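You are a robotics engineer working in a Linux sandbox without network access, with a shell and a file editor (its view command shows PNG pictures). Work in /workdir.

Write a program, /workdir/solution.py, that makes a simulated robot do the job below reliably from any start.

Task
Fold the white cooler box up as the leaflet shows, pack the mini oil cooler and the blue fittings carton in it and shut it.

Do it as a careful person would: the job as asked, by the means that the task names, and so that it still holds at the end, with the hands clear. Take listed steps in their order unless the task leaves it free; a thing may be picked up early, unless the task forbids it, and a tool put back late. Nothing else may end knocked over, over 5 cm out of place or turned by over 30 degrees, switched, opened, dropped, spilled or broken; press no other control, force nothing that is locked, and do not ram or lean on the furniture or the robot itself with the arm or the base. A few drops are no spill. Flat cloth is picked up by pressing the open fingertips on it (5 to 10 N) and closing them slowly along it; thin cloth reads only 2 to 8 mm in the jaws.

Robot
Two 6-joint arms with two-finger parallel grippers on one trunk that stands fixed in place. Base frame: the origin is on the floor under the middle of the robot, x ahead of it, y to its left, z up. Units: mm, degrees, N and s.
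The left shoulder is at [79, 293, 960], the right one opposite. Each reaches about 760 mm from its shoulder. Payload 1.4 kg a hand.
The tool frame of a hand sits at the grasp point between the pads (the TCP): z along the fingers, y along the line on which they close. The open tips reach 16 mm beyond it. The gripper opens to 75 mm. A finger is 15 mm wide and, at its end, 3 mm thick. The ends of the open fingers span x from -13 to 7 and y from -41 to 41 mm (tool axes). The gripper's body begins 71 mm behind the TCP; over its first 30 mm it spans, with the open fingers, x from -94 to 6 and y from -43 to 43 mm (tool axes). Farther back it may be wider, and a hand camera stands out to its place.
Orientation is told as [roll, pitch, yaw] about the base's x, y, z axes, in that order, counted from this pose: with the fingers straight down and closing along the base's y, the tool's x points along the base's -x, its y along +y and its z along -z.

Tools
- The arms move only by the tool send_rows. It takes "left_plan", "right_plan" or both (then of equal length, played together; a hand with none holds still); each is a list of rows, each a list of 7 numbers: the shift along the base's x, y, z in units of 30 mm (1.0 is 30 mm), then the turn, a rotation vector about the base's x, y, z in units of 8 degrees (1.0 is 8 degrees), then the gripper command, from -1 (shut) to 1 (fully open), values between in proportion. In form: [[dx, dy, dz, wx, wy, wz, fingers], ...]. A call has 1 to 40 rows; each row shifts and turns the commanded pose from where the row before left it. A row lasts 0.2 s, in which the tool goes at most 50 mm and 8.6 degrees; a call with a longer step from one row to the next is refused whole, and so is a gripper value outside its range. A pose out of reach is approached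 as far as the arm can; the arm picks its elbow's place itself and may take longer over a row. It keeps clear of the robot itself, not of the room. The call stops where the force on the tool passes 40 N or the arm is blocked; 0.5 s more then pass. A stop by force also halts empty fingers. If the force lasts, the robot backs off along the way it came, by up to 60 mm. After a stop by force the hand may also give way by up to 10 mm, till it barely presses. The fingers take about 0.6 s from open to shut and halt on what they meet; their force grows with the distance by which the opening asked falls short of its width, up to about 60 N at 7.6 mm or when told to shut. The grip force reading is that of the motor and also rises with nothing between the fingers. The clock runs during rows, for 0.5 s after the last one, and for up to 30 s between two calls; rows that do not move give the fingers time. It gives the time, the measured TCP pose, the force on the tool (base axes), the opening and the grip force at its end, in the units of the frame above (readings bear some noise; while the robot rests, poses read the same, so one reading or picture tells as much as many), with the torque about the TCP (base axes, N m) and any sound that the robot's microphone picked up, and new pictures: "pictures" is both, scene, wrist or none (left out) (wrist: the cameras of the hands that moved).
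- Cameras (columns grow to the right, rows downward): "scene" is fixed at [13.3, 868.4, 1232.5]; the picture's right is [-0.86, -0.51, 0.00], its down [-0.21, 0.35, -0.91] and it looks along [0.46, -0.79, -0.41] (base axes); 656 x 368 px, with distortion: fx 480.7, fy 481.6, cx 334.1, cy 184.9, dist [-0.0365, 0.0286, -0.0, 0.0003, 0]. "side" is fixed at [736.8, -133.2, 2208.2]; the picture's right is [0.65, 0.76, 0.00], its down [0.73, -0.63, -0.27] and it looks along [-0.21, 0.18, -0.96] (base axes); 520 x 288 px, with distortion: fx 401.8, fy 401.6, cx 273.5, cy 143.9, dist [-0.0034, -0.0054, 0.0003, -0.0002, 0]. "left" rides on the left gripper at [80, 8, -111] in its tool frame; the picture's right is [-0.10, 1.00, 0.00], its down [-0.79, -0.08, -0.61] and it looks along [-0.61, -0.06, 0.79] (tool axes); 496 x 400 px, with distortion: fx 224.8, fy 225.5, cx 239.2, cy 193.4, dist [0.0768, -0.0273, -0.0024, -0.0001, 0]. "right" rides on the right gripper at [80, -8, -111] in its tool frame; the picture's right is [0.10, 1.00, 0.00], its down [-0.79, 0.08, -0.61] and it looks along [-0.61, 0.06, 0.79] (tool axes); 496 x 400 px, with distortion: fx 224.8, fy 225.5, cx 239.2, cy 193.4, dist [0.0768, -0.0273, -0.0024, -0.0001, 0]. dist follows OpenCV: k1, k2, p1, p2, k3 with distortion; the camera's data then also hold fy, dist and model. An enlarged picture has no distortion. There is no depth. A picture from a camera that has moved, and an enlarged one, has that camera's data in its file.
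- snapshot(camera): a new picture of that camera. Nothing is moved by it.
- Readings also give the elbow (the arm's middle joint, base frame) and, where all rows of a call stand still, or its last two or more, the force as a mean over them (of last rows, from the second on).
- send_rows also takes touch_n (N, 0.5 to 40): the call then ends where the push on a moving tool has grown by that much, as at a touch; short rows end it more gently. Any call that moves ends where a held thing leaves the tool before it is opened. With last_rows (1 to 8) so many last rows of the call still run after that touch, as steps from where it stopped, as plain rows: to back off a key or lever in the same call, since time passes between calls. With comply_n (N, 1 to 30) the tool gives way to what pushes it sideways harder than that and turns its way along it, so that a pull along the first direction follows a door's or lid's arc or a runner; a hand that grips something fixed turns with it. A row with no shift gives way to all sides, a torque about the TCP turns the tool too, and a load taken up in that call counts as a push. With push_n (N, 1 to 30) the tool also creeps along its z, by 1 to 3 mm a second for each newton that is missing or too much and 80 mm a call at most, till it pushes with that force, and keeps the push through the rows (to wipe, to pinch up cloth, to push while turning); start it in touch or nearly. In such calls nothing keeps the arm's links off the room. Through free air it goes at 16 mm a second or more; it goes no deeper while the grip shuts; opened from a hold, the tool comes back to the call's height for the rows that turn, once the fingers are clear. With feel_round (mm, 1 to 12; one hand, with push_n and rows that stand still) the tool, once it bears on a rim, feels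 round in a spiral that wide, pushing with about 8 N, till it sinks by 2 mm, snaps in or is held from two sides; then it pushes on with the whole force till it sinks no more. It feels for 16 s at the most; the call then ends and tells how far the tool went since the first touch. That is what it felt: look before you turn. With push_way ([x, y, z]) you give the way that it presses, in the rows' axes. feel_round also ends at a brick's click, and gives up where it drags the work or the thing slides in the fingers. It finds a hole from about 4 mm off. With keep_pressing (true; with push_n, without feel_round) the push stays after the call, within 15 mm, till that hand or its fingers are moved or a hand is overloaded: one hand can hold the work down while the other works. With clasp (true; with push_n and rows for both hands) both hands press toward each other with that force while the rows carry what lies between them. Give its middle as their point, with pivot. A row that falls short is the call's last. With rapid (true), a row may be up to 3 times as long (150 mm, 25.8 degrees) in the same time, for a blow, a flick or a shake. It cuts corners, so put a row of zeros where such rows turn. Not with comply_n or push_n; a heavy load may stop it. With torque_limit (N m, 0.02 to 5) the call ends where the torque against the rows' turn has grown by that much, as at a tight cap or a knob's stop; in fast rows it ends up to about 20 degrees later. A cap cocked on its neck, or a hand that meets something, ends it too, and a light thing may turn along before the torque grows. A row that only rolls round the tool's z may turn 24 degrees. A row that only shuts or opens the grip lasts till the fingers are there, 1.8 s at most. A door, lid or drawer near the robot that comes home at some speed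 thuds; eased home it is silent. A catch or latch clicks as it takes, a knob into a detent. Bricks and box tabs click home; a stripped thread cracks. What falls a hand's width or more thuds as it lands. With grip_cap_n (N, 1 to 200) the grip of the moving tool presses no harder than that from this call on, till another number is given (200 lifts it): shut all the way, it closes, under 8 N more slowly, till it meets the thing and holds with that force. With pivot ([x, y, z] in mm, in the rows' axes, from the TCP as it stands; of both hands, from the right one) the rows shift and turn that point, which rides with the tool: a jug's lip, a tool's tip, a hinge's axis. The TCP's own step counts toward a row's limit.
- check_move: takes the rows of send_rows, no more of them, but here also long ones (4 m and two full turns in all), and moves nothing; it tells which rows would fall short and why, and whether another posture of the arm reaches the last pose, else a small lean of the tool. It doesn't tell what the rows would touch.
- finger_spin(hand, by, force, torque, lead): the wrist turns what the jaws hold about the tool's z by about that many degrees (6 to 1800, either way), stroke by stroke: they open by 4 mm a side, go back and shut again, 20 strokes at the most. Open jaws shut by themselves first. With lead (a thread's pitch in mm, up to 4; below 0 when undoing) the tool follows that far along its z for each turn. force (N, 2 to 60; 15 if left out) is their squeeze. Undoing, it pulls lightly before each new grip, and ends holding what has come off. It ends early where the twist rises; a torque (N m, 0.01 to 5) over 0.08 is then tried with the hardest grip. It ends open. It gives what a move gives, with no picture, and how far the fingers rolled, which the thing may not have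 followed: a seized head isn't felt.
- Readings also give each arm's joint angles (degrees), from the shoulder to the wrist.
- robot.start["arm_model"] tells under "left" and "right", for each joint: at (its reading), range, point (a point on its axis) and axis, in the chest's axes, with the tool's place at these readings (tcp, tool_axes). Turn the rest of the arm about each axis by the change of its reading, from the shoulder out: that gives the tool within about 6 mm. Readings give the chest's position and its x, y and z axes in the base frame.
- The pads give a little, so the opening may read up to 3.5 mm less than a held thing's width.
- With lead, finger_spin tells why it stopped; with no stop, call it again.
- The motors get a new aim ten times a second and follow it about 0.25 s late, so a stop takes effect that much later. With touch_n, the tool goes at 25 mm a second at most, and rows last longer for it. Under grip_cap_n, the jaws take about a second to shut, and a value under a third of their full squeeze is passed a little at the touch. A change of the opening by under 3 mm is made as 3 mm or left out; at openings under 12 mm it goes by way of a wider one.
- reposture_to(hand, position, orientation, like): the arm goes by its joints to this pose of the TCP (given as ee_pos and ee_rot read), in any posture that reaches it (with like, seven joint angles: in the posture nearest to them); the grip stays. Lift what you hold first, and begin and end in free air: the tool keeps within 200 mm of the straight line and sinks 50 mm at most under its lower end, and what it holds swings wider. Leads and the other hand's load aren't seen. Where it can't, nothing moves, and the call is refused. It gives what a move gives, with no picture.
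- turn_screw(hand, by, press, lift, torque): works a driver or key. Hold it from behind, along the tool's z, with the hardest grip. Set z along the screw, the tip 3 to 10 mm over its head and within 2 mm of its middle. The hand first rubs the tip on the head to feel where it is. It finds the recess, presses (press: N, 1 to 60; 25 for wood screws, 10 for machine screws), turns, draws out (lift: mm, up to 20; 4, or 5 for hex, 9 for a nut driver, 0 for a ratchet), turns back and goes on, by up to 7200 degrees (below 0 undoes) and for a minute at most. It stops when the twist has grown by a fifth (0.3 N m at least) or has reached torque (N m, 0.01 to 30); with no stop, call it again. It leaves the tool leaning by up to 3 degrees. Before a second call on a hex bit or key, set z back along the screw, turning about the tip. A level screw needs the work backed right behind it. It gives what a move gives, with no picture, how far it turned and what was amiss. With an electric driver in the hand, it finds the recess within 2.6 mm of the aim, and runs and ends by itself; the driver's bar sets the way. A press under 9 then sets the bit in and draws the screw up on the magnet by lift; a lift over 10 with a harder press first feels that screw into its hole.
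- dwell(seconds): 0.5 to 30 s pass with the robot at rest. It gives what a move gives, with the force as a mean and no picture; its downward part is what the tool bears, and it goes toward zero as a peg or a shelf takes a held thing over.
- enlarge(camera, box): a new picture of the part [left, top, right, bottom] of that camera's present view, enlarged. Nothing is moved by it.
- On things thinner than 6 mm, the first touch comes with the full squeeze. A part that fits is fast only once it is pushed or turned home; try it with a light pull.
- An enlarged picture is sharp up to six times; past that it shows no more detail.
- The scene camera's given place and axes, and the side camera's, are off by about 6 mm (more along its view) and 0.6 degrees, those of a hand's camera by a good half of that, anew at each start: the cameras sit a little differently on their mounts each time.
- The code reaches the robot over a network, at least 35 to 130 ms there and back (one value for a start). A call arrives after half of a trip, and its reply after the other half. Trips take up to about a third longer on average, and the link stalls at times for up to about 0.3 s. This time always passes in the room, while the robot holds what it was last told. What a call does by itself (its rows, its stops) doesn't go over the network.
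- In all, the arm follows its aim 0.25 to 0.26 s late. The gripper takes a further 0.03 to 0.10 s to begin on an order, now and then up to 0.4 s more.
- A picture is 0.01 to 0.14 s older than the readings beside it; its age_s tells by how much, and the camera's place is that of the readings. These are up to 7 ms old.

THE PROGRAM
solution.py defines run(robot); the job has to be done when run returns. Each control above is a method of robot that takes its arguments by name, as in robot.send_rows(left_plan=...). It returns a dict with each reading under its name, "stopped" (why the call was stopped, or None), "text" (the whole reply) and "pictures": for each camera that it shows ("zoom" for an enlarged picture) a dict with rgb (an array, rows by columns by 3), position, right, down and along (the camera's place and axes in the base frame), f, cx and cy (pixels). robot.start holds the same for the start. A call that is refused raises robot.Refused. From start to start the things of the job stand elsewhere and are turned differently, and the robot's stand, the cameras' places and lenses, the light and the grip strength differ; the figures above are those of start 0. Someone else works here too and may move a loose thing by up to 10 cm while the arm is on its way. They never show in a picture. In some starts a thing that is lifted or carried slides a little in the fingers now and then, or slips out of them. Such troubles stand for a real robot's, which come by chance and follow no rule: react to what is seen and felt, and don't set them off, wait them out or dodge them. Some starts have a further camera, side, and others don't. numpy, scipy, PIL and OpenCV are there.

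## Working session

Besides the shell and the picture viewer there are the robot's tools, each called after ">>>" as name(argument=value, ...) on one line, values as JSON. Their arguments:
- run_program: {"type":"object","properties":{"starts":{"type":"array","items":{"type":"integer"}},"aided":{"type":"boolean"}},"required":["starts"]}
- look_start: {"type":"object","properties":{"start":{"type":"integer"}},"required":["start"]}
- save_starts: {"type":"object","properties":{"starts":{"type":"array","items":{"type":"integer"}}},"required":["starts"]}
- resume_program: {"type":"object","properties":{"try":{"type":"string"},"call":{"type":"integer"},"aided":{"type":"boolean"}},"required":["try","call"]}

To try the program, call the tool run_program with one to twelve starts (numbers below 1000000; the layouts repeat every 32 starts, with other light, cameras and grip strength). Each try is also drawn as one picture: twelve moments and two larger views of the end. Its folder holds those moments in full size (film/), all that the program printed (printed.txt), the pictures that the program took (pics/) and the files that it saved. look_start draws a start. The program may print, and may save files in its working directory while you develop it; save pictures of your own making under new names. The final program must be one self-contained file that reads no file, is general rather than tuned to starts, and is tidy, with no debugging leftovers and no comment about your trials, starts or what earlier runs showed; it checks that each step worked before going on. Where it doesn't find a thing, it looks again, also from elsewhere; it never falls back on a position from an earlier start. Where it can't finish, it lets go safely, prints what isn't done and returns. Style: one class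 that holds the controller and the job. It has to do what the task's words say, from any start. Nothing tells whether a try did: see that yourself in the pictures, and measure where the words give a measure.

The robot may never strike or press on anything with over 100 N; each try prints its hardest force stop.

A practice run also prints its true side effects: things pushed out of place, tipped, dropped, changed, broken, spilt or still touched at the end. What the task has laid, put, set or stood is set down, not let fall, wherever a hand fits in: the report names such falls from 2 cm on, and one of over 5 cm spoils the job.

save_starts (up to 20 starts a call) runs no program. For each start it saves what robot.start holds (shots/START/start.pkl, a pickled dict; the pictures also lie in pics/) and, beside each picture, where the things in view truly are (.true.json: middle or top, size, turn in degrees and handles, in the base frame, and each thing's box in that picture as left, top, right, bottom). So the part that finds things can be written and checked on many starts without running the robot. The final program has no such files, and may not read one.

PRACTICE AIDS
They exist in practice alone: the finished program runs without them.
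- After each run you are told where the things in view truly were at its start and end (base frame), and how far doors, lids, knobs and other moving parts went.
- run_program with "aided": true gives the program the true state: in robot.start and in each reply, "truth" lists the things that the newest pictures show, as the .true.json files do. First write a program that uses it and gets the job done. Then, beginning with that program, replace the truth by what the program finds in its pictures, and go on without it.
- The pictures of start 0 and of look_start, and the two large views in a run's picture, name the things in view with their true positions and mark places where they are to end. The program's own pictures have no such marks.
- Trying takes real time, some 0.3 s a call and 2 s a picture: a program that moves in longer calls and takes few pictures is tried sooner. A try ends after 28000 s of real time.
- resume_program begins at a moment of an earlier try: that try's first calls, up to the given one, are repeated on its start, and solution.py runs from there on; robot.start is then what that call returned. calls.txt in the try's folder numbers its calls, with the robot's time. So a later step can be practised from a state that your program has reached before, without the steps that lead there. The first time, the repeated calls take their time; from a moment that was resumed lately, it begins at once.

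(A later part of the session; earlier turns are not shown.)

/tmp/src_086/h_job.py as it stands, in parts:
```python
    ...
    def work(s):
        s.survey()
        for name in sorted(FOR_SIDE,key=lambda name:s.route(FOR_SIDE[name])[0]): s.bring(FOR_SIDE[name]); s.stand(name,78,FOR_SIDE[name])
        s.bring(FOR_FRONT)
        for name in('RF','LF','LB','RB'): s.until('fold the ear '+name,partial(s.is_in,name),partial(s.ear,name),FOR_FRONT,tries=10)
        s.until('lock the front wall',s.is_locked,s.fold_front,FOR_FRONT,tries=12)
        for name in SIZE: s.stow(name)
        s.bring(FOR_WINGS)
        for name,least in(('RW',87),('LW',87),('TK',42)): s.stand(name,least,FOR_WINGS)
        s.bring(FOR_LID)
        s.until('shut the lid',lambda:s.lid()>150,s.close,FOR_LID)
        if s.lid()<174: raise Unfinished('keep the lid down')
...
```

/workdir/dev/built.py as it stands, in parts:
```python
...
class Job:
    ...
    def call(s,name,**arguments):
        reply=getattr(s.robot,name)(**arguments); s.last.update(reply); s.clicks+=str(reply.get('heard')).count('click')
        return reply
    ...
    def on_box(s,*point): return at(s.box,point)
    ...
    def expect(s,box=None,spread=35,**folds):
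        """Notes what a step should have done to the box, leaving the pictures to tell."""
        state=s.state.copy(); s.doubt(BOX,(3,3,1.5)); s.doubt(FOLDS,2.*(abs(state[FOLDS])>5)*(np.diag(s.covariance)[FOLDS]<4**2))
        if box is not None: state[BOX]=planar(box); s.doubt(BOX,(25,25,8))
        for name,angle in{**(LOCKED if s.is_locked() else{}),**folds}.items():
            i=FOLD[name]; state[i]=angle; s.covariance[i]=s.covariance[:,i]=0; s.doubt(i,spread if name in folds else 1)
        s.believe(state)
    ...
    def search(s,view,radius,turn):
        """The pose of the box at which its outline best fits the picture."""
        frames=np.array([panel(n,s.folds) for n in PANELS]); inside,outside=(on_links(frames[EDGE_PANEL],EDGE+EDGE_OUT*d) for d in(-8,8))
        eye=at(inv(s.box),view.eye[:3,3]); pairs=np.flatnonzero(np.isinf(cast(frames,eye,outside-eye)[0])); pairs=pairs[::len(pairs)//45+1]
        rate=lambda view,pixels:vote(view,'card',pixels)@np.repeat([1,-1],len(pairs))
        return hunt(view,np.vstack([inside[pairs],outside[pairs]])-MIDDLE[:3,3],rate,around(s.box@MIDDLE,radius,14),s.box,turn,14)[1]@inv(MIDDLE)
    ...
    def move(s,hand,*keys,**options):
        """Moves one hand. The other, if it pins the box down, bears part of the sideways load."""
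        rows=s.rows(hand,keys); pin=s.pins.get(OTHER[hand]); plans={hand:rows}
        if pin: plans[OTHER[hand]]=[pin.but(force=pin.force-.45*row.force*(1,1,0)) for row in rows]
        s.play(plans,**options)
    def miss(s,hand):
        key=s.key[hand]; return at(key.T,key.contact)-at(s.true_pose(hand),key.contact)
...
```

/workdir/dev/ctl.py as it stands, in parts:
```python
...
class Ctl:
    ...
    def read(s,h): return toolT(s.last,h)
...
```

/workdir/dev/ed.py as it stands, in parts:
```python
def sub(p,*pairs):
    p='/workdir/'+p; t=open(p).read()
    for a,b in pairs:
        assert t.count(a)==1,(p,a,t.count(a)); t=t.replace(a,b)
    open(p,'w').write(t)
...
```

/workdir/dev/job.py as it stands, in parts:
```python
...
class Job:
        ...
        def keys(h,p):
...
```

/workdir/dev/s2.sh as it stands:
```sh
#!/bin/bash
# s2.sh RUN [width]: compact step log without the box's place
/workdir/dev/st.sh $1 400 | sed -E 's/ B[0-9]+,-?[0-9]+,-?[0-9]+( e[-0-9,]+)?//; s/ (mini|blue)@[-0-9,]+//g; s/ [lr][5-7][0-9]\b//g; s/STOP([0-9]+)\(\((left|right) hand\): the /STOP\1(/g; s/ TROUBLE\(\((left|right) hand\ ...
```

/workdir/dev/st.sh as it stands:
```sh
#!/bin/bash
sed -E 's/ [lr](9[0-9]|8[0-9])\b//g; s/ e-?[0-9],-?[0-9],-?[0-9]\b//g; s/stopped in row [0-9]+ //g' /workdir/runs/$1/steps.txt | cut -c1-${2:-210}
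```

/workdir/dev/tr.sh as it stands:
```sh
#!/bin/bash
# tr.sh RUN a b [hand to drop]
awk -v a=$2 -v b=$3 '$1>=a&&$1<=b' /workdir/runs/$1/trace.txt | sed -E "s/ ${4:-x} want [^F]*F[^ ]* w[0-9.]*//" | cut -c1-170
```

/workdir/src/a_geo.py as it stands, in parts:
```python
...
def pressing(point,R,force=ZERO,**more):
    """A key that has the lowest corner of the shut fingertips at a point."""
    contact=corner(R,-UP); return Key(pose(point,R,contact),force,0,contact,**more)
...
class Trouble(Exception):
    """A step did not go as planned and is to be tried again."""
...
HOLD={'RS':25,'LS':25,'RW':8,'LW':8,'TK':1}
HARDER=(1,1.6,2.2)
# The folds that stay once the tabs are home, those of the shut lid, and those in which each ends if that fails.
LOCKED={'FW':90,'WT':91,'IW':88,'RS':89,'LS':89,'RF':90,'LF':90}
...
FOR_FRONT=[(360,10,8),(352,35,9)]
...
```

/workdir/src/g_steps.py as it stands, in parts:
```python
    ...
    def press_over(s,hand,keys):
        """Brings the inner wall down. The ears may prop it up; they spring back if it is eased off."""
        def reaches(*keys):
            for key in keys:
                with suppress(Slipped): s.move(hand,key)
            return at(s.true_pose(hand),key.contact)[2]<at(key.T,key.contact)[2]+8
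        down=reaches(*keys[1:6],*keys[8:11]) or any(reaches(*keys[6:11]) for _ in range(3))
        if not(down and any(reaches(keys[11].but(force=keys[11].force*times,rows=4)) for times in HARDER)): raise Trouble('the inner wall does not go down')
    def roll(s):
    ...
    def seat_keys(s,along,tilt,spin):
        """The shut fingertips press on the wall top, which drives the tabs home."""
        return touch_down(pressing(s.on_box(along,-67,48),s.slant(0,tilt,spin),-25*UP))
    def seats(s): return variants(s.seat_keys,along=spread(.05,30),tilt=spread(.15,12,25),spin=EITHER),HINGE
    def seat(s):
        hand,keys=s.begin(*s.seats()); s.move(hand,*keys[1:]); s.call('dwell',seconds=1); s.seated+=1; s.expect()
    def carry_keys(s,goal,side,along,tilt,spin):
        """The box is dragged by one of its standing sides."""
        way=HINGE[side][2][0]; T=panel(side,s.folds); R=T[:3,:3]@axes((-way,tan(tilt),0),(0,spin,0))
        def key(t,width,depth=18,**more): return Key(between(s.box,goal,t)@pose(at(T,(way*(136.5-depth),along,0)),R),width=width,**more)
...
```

```bash
cd /workdir; dev/tr.sh 089_start34 326 352 | cut -c1-150; echo; dev/tr.sh 085_start17 344 368 | cut -c1-150; echo;  dev/tr.sh 088_start34 368 376 | cut -c1-150
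```

```text
326 t623 l want 0,-67,72 at 6,-72,72 F1,-3,0 w0.0 r want -71,-350,158 at -69,-350,159 F0,-0,-0 w74.7 |  B339,28,15 t0
328 t625 l want -0,-67,62 at 1,-67,58 F-0,1,0 w0.0 |  B339,28,15 t0
329 t625 l want -0,-67,62 at -3,-64,55 F-1,2,0 w0.0 |  B339,28,15 t0
330 t626 l want -0,-67,62 at 2,-68,66 F0,-1,0 w0.0 |  B339,28,15 t0
332 t628 l want 0,-67,62 at 2,-68,67 F-0,-1,0 w0.0 |  B339,28,15 t0
333 t629 l want 0,-67,62 at -1,-66,64 F-2,3,-0 w0.0 |  B339,28,15 t0
334 t630 l want 0,-67,62 at -2,-67,63 F0,-0,-1 w0.0 |  B339,28,15 t0
335 t632 l want 0,-67,48 at -1,-32,2 F-1,4,-10 w0.0 |  B339,28,15 t0
337 t634 l want 0,-67,72 at -1,-64,74 F0,0,0 w0.0 |  B339,28,15 t0
339 t638 l want 110,264,158 at 114,263,164 F-2,1,-1 w0.0 r want 0,-67,72 at -5,-64,73 F2,0,-1 w0.0 |  B339,28,15 t0
341 t640 r want 0,-67,62 at -3,-64,61 F0,-0,-1 w0.0 |  B339,28,15 t0
342 t640 r want 0,-67,62 at -3,-69,59 F1,-0,-1 w0.0 |  B339,28,15 t0
343 t641 r want 0,-67,62 at 2,-68,64 F0,0,-0 w0.0 |  B339,28,15 t0
345 t643 r want -0,-67,62 at 2,-67,64 F0,-1,0 w0.0 |  B339,28,15 t0
346 t644 r want -0,-67,62 at 3,-67,65 F-1,0,1 w0.0 |  B339,28,15 t0
347 t644 r want -0,-67,62 at -2,-68,61 F-0,-1,1 w0.0 |  B339,28,15 t0
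348 t647 r want -0,-67,48 at -1,-70,45 F0,-1,-24 w0.0 | WT90 IW89 B339,28,15 t0
350 t650 r want -0,-67,71 at -2,-68,69 F0,-1,-0 w0.0 |  B339,28,15 t0

344 t632 l want 0,-67,72 at -2,-69,75 F1,-3,0 w0.0 r want -91,-335,158 at -88,-336,157 F-0,-0,-1 w75.0 |  B345,21,19 t0
346 t633 l want 0,-67,62 at -2,-69,61 F-1,1,-0 w0.0 |  B345,21,19 t0
347 t634 l want 0,-67,62 at -2,-65,56 F0,0,0 w0.0 |  B345,21,19 t0
348 t635 l want 0,-67,62 at 4,-68,66 F2,-1,-0 w0.0 |  B345,21,19 t0
350 t636 l want 0,-67,62 at 4,-69,66 F-2,2,-0 w0.0 |  B345,21,19 t0
351 t637 l want 0,-67,62 at 1,-68,63 F-1,1,0 w0.0 |  B345,21,19 t0
352 t637 l want 0,-67,62 at -0,-65,61 F-1,2,0 w0.0 |  B345,21,19 t0
353 t639 l want 0,-67,48 at 2,-39,1 F1,1,-12 w0.0 |  B345,21,19 t0
355 t642 l want 0,-67,72 at 2,-66,72 F-1,1,1 w0.0 |  B345,21,19 t0
357 t645 l want 120,270,158 at 119,274,159 F-1,1,0 w0.0 r want 0,-67,72 at -1,-63,74 F2,1,-1 w0.0 |  B345,21,19 t0
359 t646 r want -0,-67,62 at -1,-63,65 F0,0,-1 w0.0 |  B345,21,19 t0
360 t647 r want -0,-67,62 at -1,-69,60 F0,-1,0 w0.0 |  B345,21,19 t0
361 t648 r want -0,-67,62 at -4,-69,59 F1,0,1 w0.0 |  B345,21,19 t0
363 t649 r want -0,-67,62 at -1,-68,60 F0,0,0 w0.0 |  B345,21,19 t0
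364 t650 r want -0,-67,62 at -0,-68,61 F-1,0,0 w0.0 |  B345,21,19 t0
365 t652 r want -0,-67,48 at 1,-68,44 F0,-2,-23 w0.0 | IW86 WT93 B345,21,19 t0
367 t655 r want -0,-67,71 at -5,-70,67 F-0,0,0 w0.0 |  B344,20,19 t0

368 t733 l want 0,-67,72 at -1,-68,75 F1,-3,0 w0.0 r want -80,-348,158 at -80,-347,160 F-1,0,-0 w74.7 |  B340,28,16 t0
370 t734 l want 0,-67,62 at -1,-68,63 F2,-3,-1 w0.0 |  B340,28,16 t0
372 t736 l want 0,-67,62 at -1,-68,62 F1,-2,-0 w0.0 |  B340,28,16 t0
373 t738 l want 0,-67,48 at -0,-62,41 F-1,1,-21 w0.0 | FW91 WT94 IW85 B340,28,16 t0
375 t740 l want 0,-67,71 at -2,-62,63 F-1,1,0 w0.0 | FW89 B340,28,16 t0
```

```bash
cd /workdir; python3 - <<'E'
import sys; sys.path.insert(0,'dev')
from ed import *
sub('src/g_steps.py',("pressing(s.on_box(along,-67,48)","pressing(s.on_box(along,-69,48)"),
("""s.move(hand,*keys[1:]); s.call('dwell',seconds=1); s.seated+=1; s.expect()
""","""s.move(hand,*keys[1:]); s.call('dwell',seconds=1)
        if s.miss(hand)[2]>18: raise Trouble('the fingers have slid off the wall')
        s.seated+=1; s.expect()
"""),
("for times in HARDER)","for times in(1,1.6,2.2))"),
("""The ears may prop it up; they spring back if it is eased off.""","""The ears may prop it up; they spring back if it is eased off. A stiff crease takes more force."""))
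sub('src/a_geo.py',("HARDER=(1,1.6,2.2)\n",""))
sub('src/h_job.py',("s.fold_front,FOR_FRONT,tries=12","s.fold_front,FOR_FRONT,tries=14"))
E
python3 dev/build.py; printf "import sys; sys.path.insert(0,'/workdir/dev')\nfrom dv import *\ndef run(robot): go(robot,stop=1450,rescue=False)\n" > solution.py; for r in 086_start18:26:38 086_start32:35:47 086_start19:70:82; do IFS=: read a b c <<< "$r"; dev/tr.sh $a $b $c | cut -c1-170; echo; done
```

```text
28 t39 l want -179,162,158 at -180,162,158 F2,1,0 w0.0 r want 86,-48,70 at 85,-49,70 F1,4,0 w57.5 |  B373,82,-49 t0
30 t40 r want 86,-48,13 at 86,-49,13 F0,2,-0 w57.5 |  B373,82,-49 t0
32 t41 r want 86,-48,13 at 86,-50,13 F-1,3,-0 w57.5 |  B373,82,-49 t0
33 t42 r want 86,-48,13 at 86,-43,15 F-1,-2,1 w57.5 |  B373,82,-49 t0
34 t43 r want 86,-48,13 at 85,-50,13 F-1,-1,0 w57.5 |  B373,82,-49 t0
35 t45 r want 85,-48,1 at 87,-52,-2 F1,-1,-19 w57.3 |  B373,82,-49 t0
36 STOPTEXT time: 49.8 | left_ee_pos: [381.5, 324.2, 914.5] | left_ee_rot: [1.5, -2.0, 1.8] | left_wrist_force: [0.8, -0.5, -0.6] | left_moment: [0.01, -0.02, -0.01] | le
36 t50 r want 85,-48,2 at 83,-55,-6 F-1,1,0 w4.0 | RS18 B372,83,-49 t0
37 t52 r want 82,-53,69 at 74,-51,51 F-1,2,0 w16.4 |  B372,84,-49 t0

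37 t57 l want -86,0,70 at -85,-1,70 F-0,1,0 w58.5 r want 498,-153,158 at 497,-157,157 F0,0,0 w0.0 |  B396,208,-74 t0
39 t59 l want -85,0,13 at -84,-2,13 F1,1,-1 w58.5 |  B396,208,-74 t0
40 t60 l want -85,0,13 at -87,-0,13 F1,-0,-1 w58.5 |  B396,208,-74 t0
42 t61 l want -86,0,13 at -87,0,12 F0,-0,0 w58.5 |  B396,208,-74 t0
43 t62 l want -86,0,13 at -85,1,15 F-0,0,2 w58.5 |  B396,208,-74 t0
44 t64 l want -86,0,1 at -88,-0,1 F-0,1,-20 w58.1 |  B396,208,-74 t0
45 STOPTEXT time: 67.9 | left_ee_pos: [366.8, 302.0, 781.5] | left_ee_rot: [51.4, 1.9, 15.8] | left_wrist_force: [-1.2, 0.5, 0.8] | left_moment: [0.04, 0.06, 0.0] | left_
45 t68 l want -86,0,2 at -95,-6,6 F1,1,-1 w32.3 | LS20 B397,206,-74 t0
46 t70 l want -93,-3,69 at -86,2,57 F-1,-0,1 w44.9 |  B398,204,-74 t0

71 t128 l want 85,0,13 at 86,-2,13 F0,1,-0 w58.1 |  B389,218,-104 t0
72 t129 l want 85,0,13 at 83,-3,13 F-0,1,0 w58.1 |  B389,218,-104 t0
73 t130 l want 85,0,13 at 86,1,13 F1,1,-0 w58.1 |  B389,218,-104 t0
75 t131 l want 86,-0,13 at 86,1,13 F1,2,0 w58.1 |  B389,218,-104 t0
76 t133 l want 86,-0,1 at 85,-1,-0 F2,2,-19 w58.1 |  B389,218,-104 t0
77 STOPTEXT time: 138.6 | left_ee_pos: [364.3, 134.6, 766.7] | left_ee_rot: [-48.9, -0.4, -13.9] | left_wrist_force: [-1.2, 0.0, 0.4] | left_moment: [0.01, 0.04, 0.05] | 
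77 t139 l want 86,0,2 at 79,-4,-7 F-0,1,-0 w4.4 | RS21 B390,219,-104 t0
78 t141 l want 79,-3,70 at 74,1,63 F-0,1,1 w17.0 |  B390,219,-104 t0
80 t143 l want 60,-55,239 at 54,-52,232 F0,-1,2 w75.1 r want 390,26,239 at 386,28,235 F0,-2,1 w75.1 |  B390,219,-104 t0
```

>>> run_program(starts=[48,33,36,38], aided=true)

```text
start 48: the program ran to its end; ended at 1028 s after 658 calls; force stops 0; side effects: none; picture: runs/090_start48/film.png
truly, at the start (base frame, mm): white cooler box middle [476.0, 266.0, 741.0], turned -44.0 degrees; mini oil cooler middle [638.0, 54.0, 753.0], turned 161.0 degrees; white cooler box inside top [477.0, 267.0, 743.0], turned -44.0 degrees; blue fittings carton middle [484.0, -6.0, 753.0], turned 121.0 degrees; white cooler box left side middle [394.0, 345.0, 741.0], turned to 0.0 degrees (shut 90.0, open 0.0); white cooler box left front ear middle [327.0, 276.0, 741.0], turned to -0.0 degrees (shut 90.0, open 0.0); white cooler box left back ear middle [459.0, 412.0, 741.0], turned to 0.0 degrees (shut 90.0, open 0.0); white cooler box front wall middle [410.0, 198.0, 741.0], turned to -0.0 degrees (shut 90.0, open 0.0); white cooler box wall top middle [392.0, 179.0, 741.0], turned to -0.0 degrees (shut 90.0, open 0.0); white cooler box inner wall middle [375.0, 161.0, 741.0], turned to 0.0 degrees (shut 90.0, open 0.0); white cooler box back wall middle [542.0, 333.0, 741.0], turned to -0.0 degrees (shut 90.0, open 0.0); white cooler box left lid wing middle [531.0, 472.0, 741.0], turned to 0.0 degrees (shut 90.0, open 0.0); white cooler box lid middle [604.0, 397.0, 741.0], turned to 0.0 degrees (shut 90.0, open 0.0); white cooler box right side middle [558.0, 186.0, 741.0], turned to 0.0 degrees (shut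 90.0, open 0.0); white cooler box right front ear middle [491.0, 117.0, 741.0], turned to -0.0 degrees (shut 90.0, open 0.0); white cooler box right back ear middle [623.0, 254.0, 741.0], turned to 0.0 degrees (shut 90.0, open 0.0)
truly, at the end (base frame, mm): white cooler box middle [415.0, 22.0, 741.0], turned 11.0 degrees; mini oil cooler middle [410.0, 50.0, 756.0], turned -170.0 degrees; white cooler box inside top [415.0, 24.0, 743.0], turned 11.0 degrees; blue fittings carton middle [402.0, -6.0, 756.0], turned 12.0 degrees; white cooler box left back ear middle [337.0, 76.0, 764.0], turned to 89.4 degrees (shut 90.0, open 0.0); white cooler box back wall middle [401.0, 93.0, 764.0], turned to 87.4 degrees (shut 90.0, open 0.0); white cooler box left front ear middle [367.0, -57.0, 764.0], turned to 89.6 degrees (shut 90.0, open 0.0); white cooler box wall top middle [429.0, -45.0, 786.0], turned to 92.3 degrees (shut 90.0, open 0.0); white cooler box lid middle [414.0, 29.0, 783.0], turned to 95.4 degrees (shut 90.0, open 0.0); white cooler box front wall middle [429.0, -48.0, 764.0], turned to 89.4 degrees (shut 90.0, open 0.0); white cooler box inner wall middle [428.0, -42.0, 764.0], turned to 87.2 degrees (shut 90.0, open 0.0); white cooler box right back ear middle [467.0, 102.0, 764.0], turned to 89.4 degrees (shut 90.0, open 0.0); white cooler box left lid wing middle [331.0, 10.0, 766.0], turned to 96.7 degrees (shut 90.0, open 0.0); white cooler box lid flap middle [427.0, -37.0, 762.0], turned to 83.7 degrees (shut 90.0, open 0.0); white cooler box left side middle [325.0, 4.0, 764.0], turned to 89.7 degrees (shut 90.0, open 0.0); white cooler box right front ear middle [490.0, -33.0, 764.0], turned to 89.6 degrees (shut 90.0, open 0.0)
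truly, parts that move: white cooler box left side turns from 90 (shut) to 0 (open) degrees: 0 at the start, 0 to 148.6 on the way, 89.7 at the end; white cooler box left front ear turns from 90 (shut) to 0 (open) degrees: -0 at the start, -29.3 to 151.1 on the way, 89.6 at the end; white cooler box left back ear turns from 90 (shut) to 0 (open) degrees: 0 at the start, -30 to 151.2 on the way, 89.4 at the end; white cooler box front wall turns from 90 (shut) to 0 (open) degrees: -0 at the start, -0.4 to 90.9 on the way, 89.4 at the end; white cooler box wall top turns from 90 (shut) to 0 (open) degrees: -0 at the start, -0 to 97.4 on the way, 92.3 at the end; white cooler box inner wall turns from 90 (shut) to 0 (open) degrees: 0 at the start, 0 to 108.4 on the way, 87.2 at the end; white cooler box back wall turns from 90 (shut) to 0 (open) degrees: -0 at the start, -1.4 to 90.6 on the way, 87.4 at the end; white cooler box left lid wing turns from 90 (shut) to 0 (open) degrees: 0 at the start, -0.1 to 164.7 on the way, 96.7 at the end
 DONE t1021 real 1542

start 33: the program ran to its end; ended at 971 s after 597 calls; force stops 0; side effects: none; picture: runs/090_start33/film.png
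truly, at the start (base frame, mm): white cooler box middle [459.0, 56.0, 741.0], turned 17.0 degrees; mini oil cooler middle [700.0, -159.0, 753.0], turned -178.0 degrees; white cooler box inside top [459.0, 58.0, 743.0], turned 17.0 degrees; blue fittings carton middle [406.0, -182.0, 753.0], turned -140.0 degrees; white cooler box left back ear middle [323.0, 113.0, 741.0], turned to 0.0 degrees (shut 90.0, open 0.0); white cooler box left lid wing middle [307.0, 205.0, 741.0], turned to 0.0 degrees (shut 90.0, open 0.0); white cooler box left side middle [350.0, 24.0, 741.0], turned to 0.0 degrees (shut 90.0, open 0.0); white cooler box back wall middle [432.0, 147.0, 741.0], turned to -0.0 degrees (shut 90.0, open 0.0); white cooler box lid middle [407.0, 232.0, 741.0], turned to 0.0 degrees (shut 90.0, open 0.0); white cooler box lid flap middle [383.0, 313.0, 741.0], turned to 0.0 degrees (shut 90.0, open 0.0); white cooler box left front ear middle [378.0, -69.0, 741.0], turned to -0.0 degrees (shut 90.0, open 0.0); white cooler box right lid wing middle [506.0, 264.0, 741.0], turned to 0.0 degrees (shut 90.0, open 0.0); white cooler box right back ear middle [542.0, 178.0, 741.0], turned to 0.0 degrees (shut 90.0, open 0.0); white cooler box front wall middle [486.0, -34.0, 741.0], turned to -0.0 degrees (shut 90.0, open 0.0); white cooler box wall top middle [494.0, -59.0, 741.0], turned to -0.0 degrees (shut 90.0, open 0.0); white cooler box right side middle [569.0, 89.0, 741.0], turned to 0.0 degrees (shut 90.0, open 0.0)
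truly, at the end (base frame, mm): white cooler box middle [400.0, 24.0, 741.0], turned 13.0 degrees; mini oil cooler middle [392.0, 47.0, 756.0], turned -167.0 degrees; white cooler box inside top [400.0, 26.0, 743.0], turned 13.0 degrees; blue fittings carton middle [387.0, -8.0, 756.0], turned -168.0 degrees; white cooler box left back ear middle [321.0, 77.0, 764.0], turned to 89.4 degrees (shut 90.0, open 0.0); white cooler box back wall middle [384.0, 95.0, 764.0], turned to 87.4 degrees (shut 90.0, open 0.0); white cooler box left front ear middle [353.0, -56.0, 764.0], turned to 89.6 degrees (shut 90.0, open 0.0); white cooler box wall top middle [415.0, -42.0, 787.0], turned to 90.3 degrees (shut 90.0, open 0.0); white cooler box lid middle [399.0, 31.0, 783.0], turned to 95.4 degrees (shut 90.0, open 0.0); white cooler box front wall middle [416.0, -46.0, 764.0], turned to 89.3 degrees (shut 90.0, open 0.0); white cooler box right back ear middle [450.0, 106.0, 764.0], turned to 89.4 degrees (shut 90.0, open 0.0); white cooler box inner wall middle [414.0, -39.0, 764.0], turned to 88.8 degrees (shut 90.0, open 0.0); white cooler box left lid wing middle [315.0, 11.0, 766.0], turned to 93.9 degrees (shut 90.0, open 0.0); white cooler box lid flap middle [413.0, -34.0, 762.0], turned to 84.2 degrees (shut 90.0, open 0.0); white cooler box left side middle [311.0, 5.0, 764.0], turned to 89.7 degrees (shut 90.0, open 0.0); white cooler box right front ear middle [476.0, -29.0, 764.0], turned to 89.6 degrees (shut 90.0, open 0.0)
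truly, parts that move: white cooler box left back ear turns from 90 (shut) to 0 (open) degrees: 0 at the start, -14.5 to 150.9 on the way, 89.4 at the end; white cooler box left lid wing turns from 90 (shut) to 0 (open) degrees: 0 at the start, 0 to 160.4 on the way, 93.9 at the end; white cooler box left side turns from 90 (shut) to 0 (open) degrees: 0 at the start, 0 to 142.9 on the way, 89.7 at the end; white cooler box back wall turns from 90 (shut) to 0 (open) degrees: -0 at the start, -2.2 to 90.6 on the way, 87.4 at the end; white cooler box lid turns from 90 (shut) to 0 (open) degrees: 0 at the start, -0.3 to 95.4 on the way, 95.4 at the end; white cooler box lid flap turns from 90 (shut) to 0 (open) degrees: 0 at the start, 0 to 105.5 on the way, 84.2 at the end; white cooler box left front ear turns from 90 (shut) to 0 (open) degrees: -0 at the start, -14.2 to 151.3 on the way, 89.6 at the end; white cooler box right lid wing turns from 90 (shut) to 0 (open) degrees: 0 at the start, -0.1 to 162.1 on the way, 95 at the end
 DONE t963 real 1424

start 36: the program ran to its end; ended at 1415 s after 812 calls; force stops 0; side effects: none; picture: runs/090_start36/film.png
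truly, at the start (base frame, mm): white cooler box middle [341.0, 77.0, 741.0], turned -64.0 degrees; mini oil cooler middle [477.0, -191.0, 753.0], turned 104.0 degrees; white cooler box inside top [342.0, 78.0, 743.0], turned -64.0 degrees; blue fittings carton middle [317.0, -184.0, 753.0], turned 137.0 degrees; white cooler box front wall middle [256.0, 35.0, 741.0], turned to -0.0 degrees (shut 90.0, open 0.0); white cooler box back wall middle [425.0, 118.0, 741.0], turned to -0.0 degrees (shut 90.0, open 0.0); white cooler box left side middle [291.0, 179.0, 741.0], turned to 0.0 degrees (shut 90.0, open 0.0); white cooler box wall top middle [233.0, 24.0, 741.0], turned to -0.0 degrees (shut 90.0, open 0.0); white cooler box right side middle [391.0, -26.0, 741.0], turned to 0.0 degrees (shut 90.0, open 0.0); white cooler box inner wall middle [210.0, 13.0, 741.0], turned to -0.0 degrees (shut 90.0, open 0.0); white cooler box left front ear middle [204.0, 137.0, 741.0], turned to -0.0 degrees (shut 90.0, open 0.0); white cooler box right front ear middle [304.0, -68.0, 741.0], turned to -0.0 degrees (shut 90.0, open 0.0); white cooler box left back ear middle [375.0, 220.0, 741.0], turned to 0.0 degrees (shut 90.0, open 0.0); white cooler box right back ear middle [475.0, 16.0, 741.0], turned to 0.0 degrees (shut 90.0, open 0.0); white cooler box lid middle [505.0, 157.0, 741.0], turned to -0.0 degrees (shut 90.0, open 0.0); white cooler box left lid wing middle [462.0, 252.0, 741.0], turned to 0.0 degrees (shut 90.0, open 0.0)
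truly, at the end (base frame, mm): white cooler box middle [364.0, 37.0, 741.0], turned 13.0 degrees; mini oil cooler middle [460.0, -252.0, 753.0], turned 0.0 degrees; white cooler box inside top [363.0, 39.0, 743.0], turned 13.0 degrees; blue fittings carton middle [311.0, -269.0, 753.0], turned -179.0 degrees; white cooler box right lid wing middle [425.0, 241.0, 742.0], turned to 0.1 degrees (shut 90.0, open 0.0); white cooler box lid flap middle [306.0, 299.0, 742.0], turned to 0.0 degrees (shut 90.0, open 0.0); white cooler box lid middle [324.0, 216.0, 742.0], turned to -0.4 degrees (shut 90.0, open 0.0); white cooler box right back ear middle [415.0, 120.0, 766.0], turned to 86.7 degrees (shut 90.0, open 0.0); white cooler box back wall middle [343.0, 129.0, 742.0], turned to 0.3 degrees (shut 90.0, open 0.0); white cooler box left lid wing middle [222.0, 196.0, 742.0], turned to 0.1 degrees (shut 90.0, open 0.0); white cooler box wall top middle [385.0, -60.0, 781.0], turned to 33.7 degrees (shut 90.0, open 0.0); white cooler box left back ear middle [284.0, 91.0, 764.0], turned to 87.1 degrees (shut 90.0, open 0.0); white cooler box inner wall middle [381.0, -40.0, 792.0], turned to 72.5 degrees (shut 90.0, open 0.0); white cooler box right side middle [455.0, 57.0, 764.0], turned to 85.1 degrees (shut 90.0, open 0.0); white cooler box front wall middle [382.0, -46.0, 759.0], turned to 52.4 degrees (shut 90.0, open 0.0); white cooler box left front ear middle [317.0, -44.0, 765.0], turned to 87.8 degrees (shut 90.0, open 0.0)
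truly, parts that move: white cooler box front wall turns from 90 (shut) to 0 (open) degrees: -0 at the start, -0.3 to 90.7 on the way, 52.4 at the end; white cooler box back wall turns from 90 (shut) to 0 (open) degrees: -0 at the start, -1.7 to 3.8 on the way, 0.3 at the end; white cooler box left side turns from 90 (shut) to 0 (open) degrees: 0 at the start, 0 to 149.2 on the way, 88.9 at the end; white cooler box wall top turns from 90 (shut) to 0 (open) degrees: -0 at the start, -0 to 60.3 on the way, 33.7 at the end; white cooler box right side turns from 90 (shut) to 0 (open) degrees: 0 at the start, -0.1 to 142 on the way, 85.1 at the end; white cooler box inner wall turns from 90 (shut) to 0 (open) degrees: -0 at the start, -0 to 123 on the way, 72.5 at the end; white cooler box left front ear turns from 90 (shut) to 0 (open) degrees: -0 at the start, -32 to 151.7 on the way, 87.8 at the end; white cooler box right front ear turns from 90 (shut) to 0 (open) degrees: -0 at the start, -12.2 to 151 on the way, 87.4 at the end
 UNFINISHED Unfinished('lock the front wall') t1415 real 2408

start 38: the program ran to its end; ended at 947 s after 612 calls; force stops 0; side effects: none; picture: runs/090_start38/film.png
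truly, at the start (base frame, mm): white cooler box middle [446.0, 154.0, 741.0], turned -60.0 degrees; mini oil cooler middle [528.0, -81.0, 753.0], turned -8.0 degrees; white cooler box inside top [447.0, 155.0, 743.0], turned -60.0 degrees; blue fittings carton middle [380.0, -93.0, 753.0], turned 128.0 degrees; folded blue t-shirt middle [432.0, 666.0, 769.0], turned -89.0 degrees; folded blue t-shirt middle [440.0, 657.0, 749.0], turned -91.0 degrees; white cooler box left back ear middle [469.0, 300.0, 741.0], turned to 0.0 degrees (shut 90.0, open 0.0); white cooler box left side middle [388.0, 253.0, 741.0], turned to 0.0 degrees (shut 90.0, open 0.0); white cooler box left lid wing middle [554.0, 338.0, 741.0], turned to 0.0 degrees (shut 90.0, open 0.0); white cooler box left front ear middle [305.0, 204.0, 741.0], turned to -0.0 degrees (shut 90.0, open 0.0)
truly, at the end (base frame, mm): white cooler box middle [404.0, 51.0, 741.0], turned 11.0 degrees; mini oil cooler middle [401.0, 80.0, 756.0], turned 11.0 degrees; white cooler box inside top [404.0, 53.0, 743.0], turned 11.0 degrees; blue fittings carton middle [391.0, 24.0, 756.0], turned 10.0 degrees; white cooler box left back ear middle [326.0, 105.0, 764.0], turned to 89.4 degrees (shut 90.0, open 0.0); white cooler box back wall middle [390.0, 122.0, 764.0], turned to 87.4 degrees (shut 90.0, open 0.0); white cooler box lid middle [403.0, 58.0, 783.0], turned to 95.4 degrees (shut 90.0, open 0.0); white cooler box left lid wing middle [317.0, 39.0, 766.0], turned to 88.0 degrees (shut 90.0, open 0.0); white cooler box left side middle [314.0, 33.0, 764.0], turned to 89.7 degrees (shut 90.0, open 0.0); white cooler box right back ear middle [456.0, 131.0, 764.0], turned to 89.4 degrees (shut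 90.0, open 0.0); white cooler box left front ear middle [356.0, -29.0, 764.0], turned to 89.6 degrees (shut 90.0, open 0.0); white cooler box wall top middle [417.0, -16.0, 786.0], turned to 90.8 degrees (shut 90.0, open 0.0); white cooler box right lid wing middle [487.0, 73.0, 766.0], turned to 94.1 degrees (shut 90.0, open 0.0); white cooler box front wall middle [418.0, -20.0, 764.0], turned to 89.3 degrees (shut 90.0, open 0.0); white cooler box inner wall middle [417.0, -13.0, 764.0], turned to 88.3 degrees (shut 90.0, open 0.0); white cooler box lid flap middle [416.0, -8.0, 762.0], turned to 84.1 degrees (shut 90.0, open 0.0)
truly, parts that move: white cooler box left back ear turns from 90 (shut) to 0 (open) degrees: 0 at the start, -19.4 to 151.3 on the way, 89.4 at the end; white cooler box left side turns from 90 (shut) to 0 (open) degrees: 0 at the start, 0 to 144.5 on the way, 89.7 at the end; white cooler box left lid wing turns from 90 (shut) to 0 (open) degrees: 0 at the start, -0.1 to 148.7 on the way, 88 at the end; white cooler box left front ear turns from 90 (shut) to 0 (open) degrees: -0 at the start, -19 to 151 on the way, 89.6 at the end; white cooler box front wall turns from 90 (shut) to 0 (open) degrees: -0 at the start, -0.2 to 90.7 on the way, 89.3 at the end; white cooler box wall top turns from 90 (shut) to 0 (open) degrees: -0 at the start, -0 to 98.4 on the way, 90.8 at the end; white cooler box inner wall turns from 90 (shut) to 0 (open) degrees: 0 at the start, 0 to 104.2 on the way, 88.3 at the end; white cooler box right front ear turns from 90 (shut) to 0 (open) degrees: -0 at the start, -28.9 to 145.1 on the way, 89.6 at the end
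 DONE t938 real 1461
```

```bash
cd /workdir; for r in 48 33 36 38; do echo == $r; dev/s2.sh 090_start$r 250 | grep -i "TROUBLE\|STOP\|roll\|seat\|NOTALL\|push\|UNFIN\|drag"; done
```

```text
== 48
 >380,215,-105 >375,215,-80 >375,215,-80 STOP23(arm was blocke) [27 t60]
 nipRS:L(0,0,1,50) STOP108(held thing left) l0! RS21-1 [113 t214]
 earLB:R(0,-1,0,152) NOTALLOWED earLB:R(0,-1,28,152) LB87+0 [247 t475]
 roll:R(20,0,-1) DECIDE(89,80,100) FW90-1 WT76+4 IW103-3 RS90+1 [359 t666]
 seat:L(0,0,-1) HEARD(click, click) WT92-1 IW87+1 [369 t684]
 push:L(0,0,-90,32) tuck:R(0,12,-1) stop:L(0,0,-1) DECIDE(88,95,86) BW87+0 LID95-0 TK84+2 [597 t1021]
== 33
 earLF:R(0,-1,28,152) TROUBLE(things have moved) [164 t332]
 roll:R(20,0,-1) l46 DECIDE(88,80,100) LS88-0 LF90-1 FW90-2 WT77+3 IW102-2 [284 t551]
 seat:L(0,0,-1) HEARD(click, click) WT90+0 IW89-1 [296 t571]
 dragmin:R(0,40,0) r0! r0! r0! [312 t596]
 push:L(0,0,-90,32) tuck:R(0,12,-1) stop:L(0,0,-1) DECIDE(88,94,86) BW87+0 LID95-1 TK84+2 [539 t963]
== 36
 earRF:R(-12,1,0,152) TROUBLE(things have moved) [147 t296]
 roll:R(20,0,-1) DECIDE(53,39,60) r0! FW52+1 WT32+4 IW69-5 [319 t607]
 roll:R(0,25,-1) DECIDE(53,42,61) r0! [364 t687]
 roll:R(-20,25,-1) l49 DECIDE(53,41,63) r0! [406 t766]
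 roll:R(0,0,-1) DECIDE(53,42,61) r0! IW71-6 [449 t842]
 roll:R(0,-12,-1) DECIDE(53,41,63) r0! [493 t921]
 roll:R(-20,12,-1) NOTALLOWED roll:R(-20,-12,-1) DECIDE(53,43,62) r0! IW72-5 [538 t1009]
 roll:R(-20,0,-1) DECIDE(53,40,64) r0! [583 t1092]
 roll:R(20,25,-1) DECIDE(53,33,72) r0! [628 t1174]
 roll:R(0,12,-1) DECIDE(53,43,62) r0! IW72-6 [673 t1255]
 roll:R(20,12,-1) r43 DECIDE(53,42,63) r0! IW72-5 [716 t1335]
 roll:R(-20,25,-1) DECIDE(53,36,69) r0! [759 t1415]
 UNFINISHED Unfinished('lock the front wall')
== 38
 roll:R(20,0,-1)! HEARD(click, click) DECIDE(89,79,100) LF90-6 FW90-0 WT80-1 IW99+1 RF90+0 RS91+1 [327 t594]
 seat:L(0,0,-1) WT91+0 IW88-0 [338 t615]
 push:L(0,0,-90,32) r40! tuck:R(0,12,-1) stop:L(0,0,-1) DECIDE(85,97,86) BW87-2 LID95+2 TK84+2 [552 t938]
```

```bash
cd /workdir; dev/s2.sh 090_start36 200 | grep -B3 -m1 "roll"; dev/tr.sh 090_start36 255 316 l | grep "r want" | cut -c1-150 | grep -v "|  B" ; echo; dev/tr.sh 090_start36 330 362 l | grep "r want" | cut -c1-150 | tail -24
```

```text
 nipWT:R(26,-7,1,42) WT4-1 IW6-0 [239 t477]
 nipWT:R(26,0,1,42) WT4+12 IW22-14 RF81+6 [254 t498]
 hoistWT:R(-22,0,1,15,75) FW39+0 WT6+8 IW20-9 RF87-0 [275 t532]
 roll:R(20,0,-1) DECIDE(53,39,60) r0! FW52+1 WT32+4 IW69-5 [319 t607]
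269 t519 r want 22,-139,11 at 22,-139,12 F0,-0,-0 w22.0 | IW21 B350,35,8 t0
270 t523 r want 22,-78,67 at 23,-75,70 F3,4,1 w2.0 | FW75 WT8 RS82 IW20 LF88 RF87 B351,35,9 t0
272 t530 r want 22,-130,80 at 23,-129,79 F-1,0,0 w20.2 | FW39 WT6 B351,35,9 t0
289 t552 r want 20,-115,58 at 21,-115,57 F-0,1,0 w37.2 | FW46 B351,34,9 t0
290 t553 r want 20,-89,70 at 21,-90,69 F-0,1,1 w37.2 | FW66 WT8 IW24 B351,34,9 t0
291 t554 r want 20,-59,70 at 20,-62,68 F-0,1,-0 w37.2 | FW88 WT10 IW26 LF89 RF89 B351,34,9 t0
292 t556 r want 20,-52,64 at 19,-53,62 F2,3,-5 w37.2 | FW91 WT18 IW38 LF90 RF92 B351,34,9 t0
293 t558 r want 20,-49,54 at 19,-52,58 F1,1,-8 w30.5 | WT21 IW45 B351,34,9 t0
294 t559 r want 20,-47,45 at 19,-50,50 F2,-1,-9 w30.8 | WT32 IW60 RF93 B351,34,9 t0
295 t560 r want 20,-46,36 at 20,-51,41 F1,0,-12 w30.8 | WT42 RS83 IW77 B351,34,9 t0
296 t562 r want 20,-47,24 at 17,-44,9 F2,-3,-1 w29.0 | FW89 WT38 RS86 IW112 LF90 RF90 B351,34,9 t0
297 t564 r want 20,-61,22 at 18,-58,6 F-1,-1,3 w8.5 | FW91 WT56 RS87 IW123 B351,34,9 t0
298 t566 r want 20,-62,21 at 18,-57,6 F1,6,0 w9.0 | WT59 IW120 B351,34,9 t0
299 t568 r want 20,-63,20 at 20,-57,12 F4,7,-3 w9.8 | BW4 B353,34,10 t4
300 t569 r want 20,-62,21 at 20,-56,8 F-2,0,2 w8.8 | BW1 B353,35,10 t1
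301 t572 r want 20,-62,76 at 21,-59,77 F-0,-0,1 w33.0 | FW52 WT32 RS85 IW69 LF88 RF87 B352,35,9 t0

331 t628 r want -0,-65,88 at -1,-65,88 F1,0,-1 w65.8 |  B353,35,9 t0
332 t629 r want -0,-65,88 at 0,-64,89 F-1,-1,0 w65.8 |  B353,35,9 t0
333 t630 r want -0,-46,65 at -0,-48,64 F0,-0,-0 w65.8 |  B353,35,9 t0
334 t632 r want -0,-38,71 at -0,-39,72 F0,0,2 w65.8 | FW55 B353,35,9 t0
335 t633 r want -0,-29,74 at -0,-27,78 F0,2,0 w66.0 | FW76 B353,35,9 t0
336 t634 r want -0,-19,75 at -1,-18,79 F1,4,0 w66.0 | FW91 LF91 RF92 B353,35,9 t0
337 t635 r want 0,-39,52 at -0,-37,55 F1,4,0 w36.5 | LF92 B352,35,9 t0
338 t637 r want -0,-49,46 at -2,-46,48 F-0,1,-0 w31.0 | FW84 WT34 IW76 LF89 RF89 B353,35,9 t0
339 t638 r want -0,-47,41 at -5,-45,39 F-0,1,-3 w31.0 | FW82 WT37 RS86 IW88 B352,35,9 t0
340 t640 r want -0,-46,36 at -9,-50,25 F-2,-3,-2 w31.0 | FW87 LS89 WT44 RS89 IW106 B352,35,9 t0
341 t641 r want -0,-47,24 at -20,-56,7 F0,-1,-2 w31.0 | FW90 WT49 IW118 B352,35,9 t0
342 t643 r want -0,-61,22 at -18,-59,7 F1,-3,6 w8.5 | WT58 IW122 B353,35,9 t0
343 t645 r want 0,-62,21 at -19,-58,6 F2,4,1 w8.8 | WT59 IW120 B353,35,9 t0
344 t646 r want -0,-63,20 at -19,-58,10 F4,7,-5 w10.0 | BW2 B353,35,10 t2
345 t648 r want -0,-62,21 at -17,-58,8 F-1,1,3 w8.8 | BW1 B353,36,10 t1
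346 t650 r want -0,-62,76 at -0,-58,80 F-0,-1,1 w31.5 | FW52 WT33 RS85 IW70 LF88 RF87 B353,36,10 t0
347 t652 r want -0,-62,107 at -0,-58,109 F1,-0,0 w31.5 |  B354,36,10 t0
348 t655 r want -70,-199,239 at -69,-197,241 F-1,0,1 w75.0 |  B354,36,10 t0
353 t670 r want -74,-199,239 at -72,-198,242 F-0,-1,0 w75.0 |  B354,36,10 t0
356 t677 r want -59,-202,239 at -59,-203,240 F-2,-1,-1 w75.0 |  B354,36,10 t0
359 t682 r want 5,-243,288 at 5,-244,285 F1,-0,1 w75.0 |  B354,36,10 t0
362 t687 r want -31,-328,228 at -30,-328,227 F-3,0,-1 w75.0 |  B354,36,10 t0
```

```bash
cd /workdir; cat > dev/rl2.py <<'E'
"""first roll of each run: state before and the folds through the push keys"""
import glob,re,sys
for f in sorted(glob.glob('/workdir/runs/0[789][0-9]_*/trace.txt')+glob.glob('/workdir/runs/1[0-9][0-9]_*/trace.txt')):
    run=f.split('/')[-2]
    if int(run[:3])<int(sys.argv[1]): continue
    L=open(f).read().split('\n'); st={'FW':0,'WT':0,'IW':0}; seq=[]; before=None; nips=''
    for l in L:
        if l.startswith('##'):
            if 'nipWT' in l or 'hoistWT' in l: nips+=' %s%d/%d/%d'%('n' if 'nipWT' in l else 'h',st['FW'],st['WT'],st['IW'])
            if 'roll:' in l:
                i=next((i for i,x in enumerate(seq) if x[0]>=80),0); print(run,nips,'|',' '.join('%d/%d/%d@%s'%x for x in seq[i:i+5]),'=> %(FW)d/%(WT)d/%(IW)d'%st); break
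            seq=[]; continue
        if '|' not in l or 'STOPTEXT' in l: continue
        a,b=l.split('|')[:2]; st.update({k:int(v) for k,v in re.findall(r'\b(FW|WT|IW)(-?\d+)',b)})
        m=re.search(r'r want (-?\d+),(-?\d+),(-?\d+) at -?\d+,(\S+) F\S+ w(\d+)',a)
        if m and int(m.group(3))<120: seq.append((st['FW'],st['WT'],st['IW'],m.group(4)))
E
python3 dev/rl2.py 80 | cut -c1-200
```

```text
080_start11  n0/9/2 h32/12/4 | 89/1/-4@-61,21 74/12/4@-69,49 44/11/4@-63,108 => 44/11/4
080_start12  n0/2/10 n0/2/25 h40/4/24 | 90/6/29@-62,65 90/13/41@-57,61 90/16/47@-56,58 90/24/60@-54,52 88/93/58@-53,27 => 90/79/100
080_start3  n0/8/2 n0/15/3 h38/16/5 | 87/23/6@-63,68 91/37/12@-53,62 91/43/13@-53,58 91/76/13@-49,47 88/98/17@-51,38 => 90/77/102
080_start8  n0/4/7 n0/4/21 h38/8/21 | 90/10/24@-62,65 90/18/36@-56,61 90/21/41@-57,58 90/40/46@-53,51 88/97/43@-50,29 => 90/76/102
081_start10  n0/8/6 h37/10/9 | 91/16/11@-62,68 91/34/19@-54,62 91/52/19@-52,55 91/81/19@-50,45 91/98/21@-51,38 => 89/80/99
081_start11  n0/6/0 n0/16/3 h37/18/5 | 90/24/5@-60,69 91/37/12@-53,63 91/56/14@-50,55 85/90/14@-53,43 88/98/21@-52,37 => 90/80/100
081_start13  n0/7/9 h38/9/11 | 90/12/13@-63,69 90/27/23@-54,63 90/44/23@-51,56 90/77/23@-49,45 90/98/26@-51,36 => 90/80/100
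081_start4  n0/8/0 n0/16/2 h38/18/4 | 89/24/4@-61,69 91/39/11@-52,63 91/50/13@-52,57 90/85/13@-50,44 90/98/17@-50,38 => 90/80/100
082_start0  n0/6/0 n0/11/7 h39/11/7 | 86/20/11@-65,68 90/30/17@-56,63 90/36/19@-55,59 85/77/19@-53,46 84/91/21@-54,40 => 49/50/10
082_start1  n0/7/3 n0/11/13 h37/13/15 | 91/18/18@-61,67 91/32/27@-54,61 91/49/29@-52,53 91/80/29@-51,42 91/98/33@-53,33 => 90/77/102
082_start14  n0/3/14 h37/6/16 | 91/10/20@-62,69 91/20/32@-55,63 91/35/33@-52,57 91/80/31@-50,41 91/98/36@-48,28 => 90/78/101
083_start0  n0/7/1 n0/9/11 h36/12/14 | 88/16/15@-62,67 91/26/22@-54,63 91/32/27@-54,58 91/64/27@-51,47 88/98/27@-52,36 => 52/54/62
083_start16  n0/11/2 h44/14/5 | 91/18/5@-62,69 91/35/12@-53,62 91/53/12@-51,56 89/80/12@-50,46 86/94/16@-52,40 => 90/77/102
083_start2  n0/10/2 h30/13/4 | 90/18/6@-62,70 90/34/14@-53,63 90/50/14@-50,57 90/92/14@-49,42 90/98/20@-51,37 => 52/54/61
084_start11  n0/6/1 n0/13/5 h37/14/6 | 89/20/9@-61,69 91/36/16@-52,62 91/43/17@-51,59 86/89/17@-51,43 88/98/23@-50,37 => 90/76/103
084_start15  n0/3/14 h37/6/15 | 90/9/18@-63,68 90/19/29@-55,63 90/26/32@-54,59 90/63/32@-49,47 90/98/32@-49,32 => 52/52/62
084_start5  n0/8/5 n0/10/14 h39/11/14 | 87/16/18@-63,68 91/26/26@-54,62 91/35/32@-53,57 91/54/32@-50,50 90/98/34@-50,32 => 52/53/62
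084_start7  n0/5/9 h31/8/11 | 91/14/14@-63,67 91/29/23@-56,62 91/46/23@-54,56 91/87/22@-52,42 91/98/30@-48,31 => 90/76/103
085_start17  n-1/10/4 h40/13/6 | 90/16/7@-62,72 91/34/16@-52,64 91/50/16@-50,57 90/78/16@-49,46 87/98/20@-51,37 => 90/77/102
085_start35  n0/11/2 h35/14/4 | 89/18/6@-65,67 91/33/12@-56,62 91/42/13@-56,58 91/69/13@-52,50 91/98/14@-52,40 => 90/79/100
085_start40  n0/12/-1 n0/18/-1 h38/20/1 | 89/26/1@-62,67 91/38/7@-54,62 91/49/9@-54,56 91/79/9@-51,47 91/98/12@-51,39 => 90/80/100
085_start44  n0/7/8 h38/9/11 | 90/12/12@-63,69 90/24/21@-54,64 90/40/23@-53,57 90/78/23@-49,43 90/98/25@-50,35 => 90/80/100
086_start18  n0/8/7 h35/10/10 | 89/14/12@-63,69 91/26/19@-54,63 91/37/21@-53,58 91/67/21@-50,48 88/98/22@-52,37 => 90/76/103
086_start19  n0/9/0 n0/16/1 h38/20/3 | 89/26/4@-60,69 91/40/10@-51,63 91/48/11@-51,58 85/91/11@-52,43 85/94/18@-50,40 => 90/78/100
086_start32  n0/6/8 h34/10/11 | 90/14/13@-63,66 90/26/20@-57,62 90/34/23@-57,57 90/61/23@-53,49 90/98/23@-53,37 => 90/80/99
086_start34  n0/11/2 h30/14/4 | 90/20/6@-62,67 90/39/13@-53,60 90/58/13@-51,53 90/80/13@-51,45 90/98/17@-51,38 => 52/54/8
088_start34  | 87/20/7@-64,69 91/36/13@-53,63 91/48/13@-52,57 87/89/13@-52,43 87/98/18@-51,38 => 49/53/12
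089_start34  | 91/19/6@-63,64 91/42/12@-55,58 91/54/12@-55,54 91/83/12@-52,45 91/98/15@-52,39 => 90/77/102
090_start33  n0/3/14 h38/5/14 | 90/8/18@-64,67 91/19/30@-56,61 91/33/32@-55,56 91/59/32@-51,48 91/98/32@-52,35 => 90/76/102
090_start36  n0/4/6 n0/4/22 h39/6/20 | 88/10/26@-62,68 91/18/38@-53,62 91/21/45@-52,58 91/32/60@-50,50 91/42/77@-51,41 => 52/32/69
090_start38  n0/11/2 h33/13/5 | 91/18/6@-64,67 91/34/13@-56,62 91/50/13@-54,56 91/85/13@-51,44 91/98/18@-51,38 => 90/80/99
090_start48  n0/2/15 h46/4/16 | 91/8/19@-61,69 91/19/34@-53,62 91/30/36@-51,57 90/56/36@-49,48 87/91/40@-52,34 => 90/76/103
```

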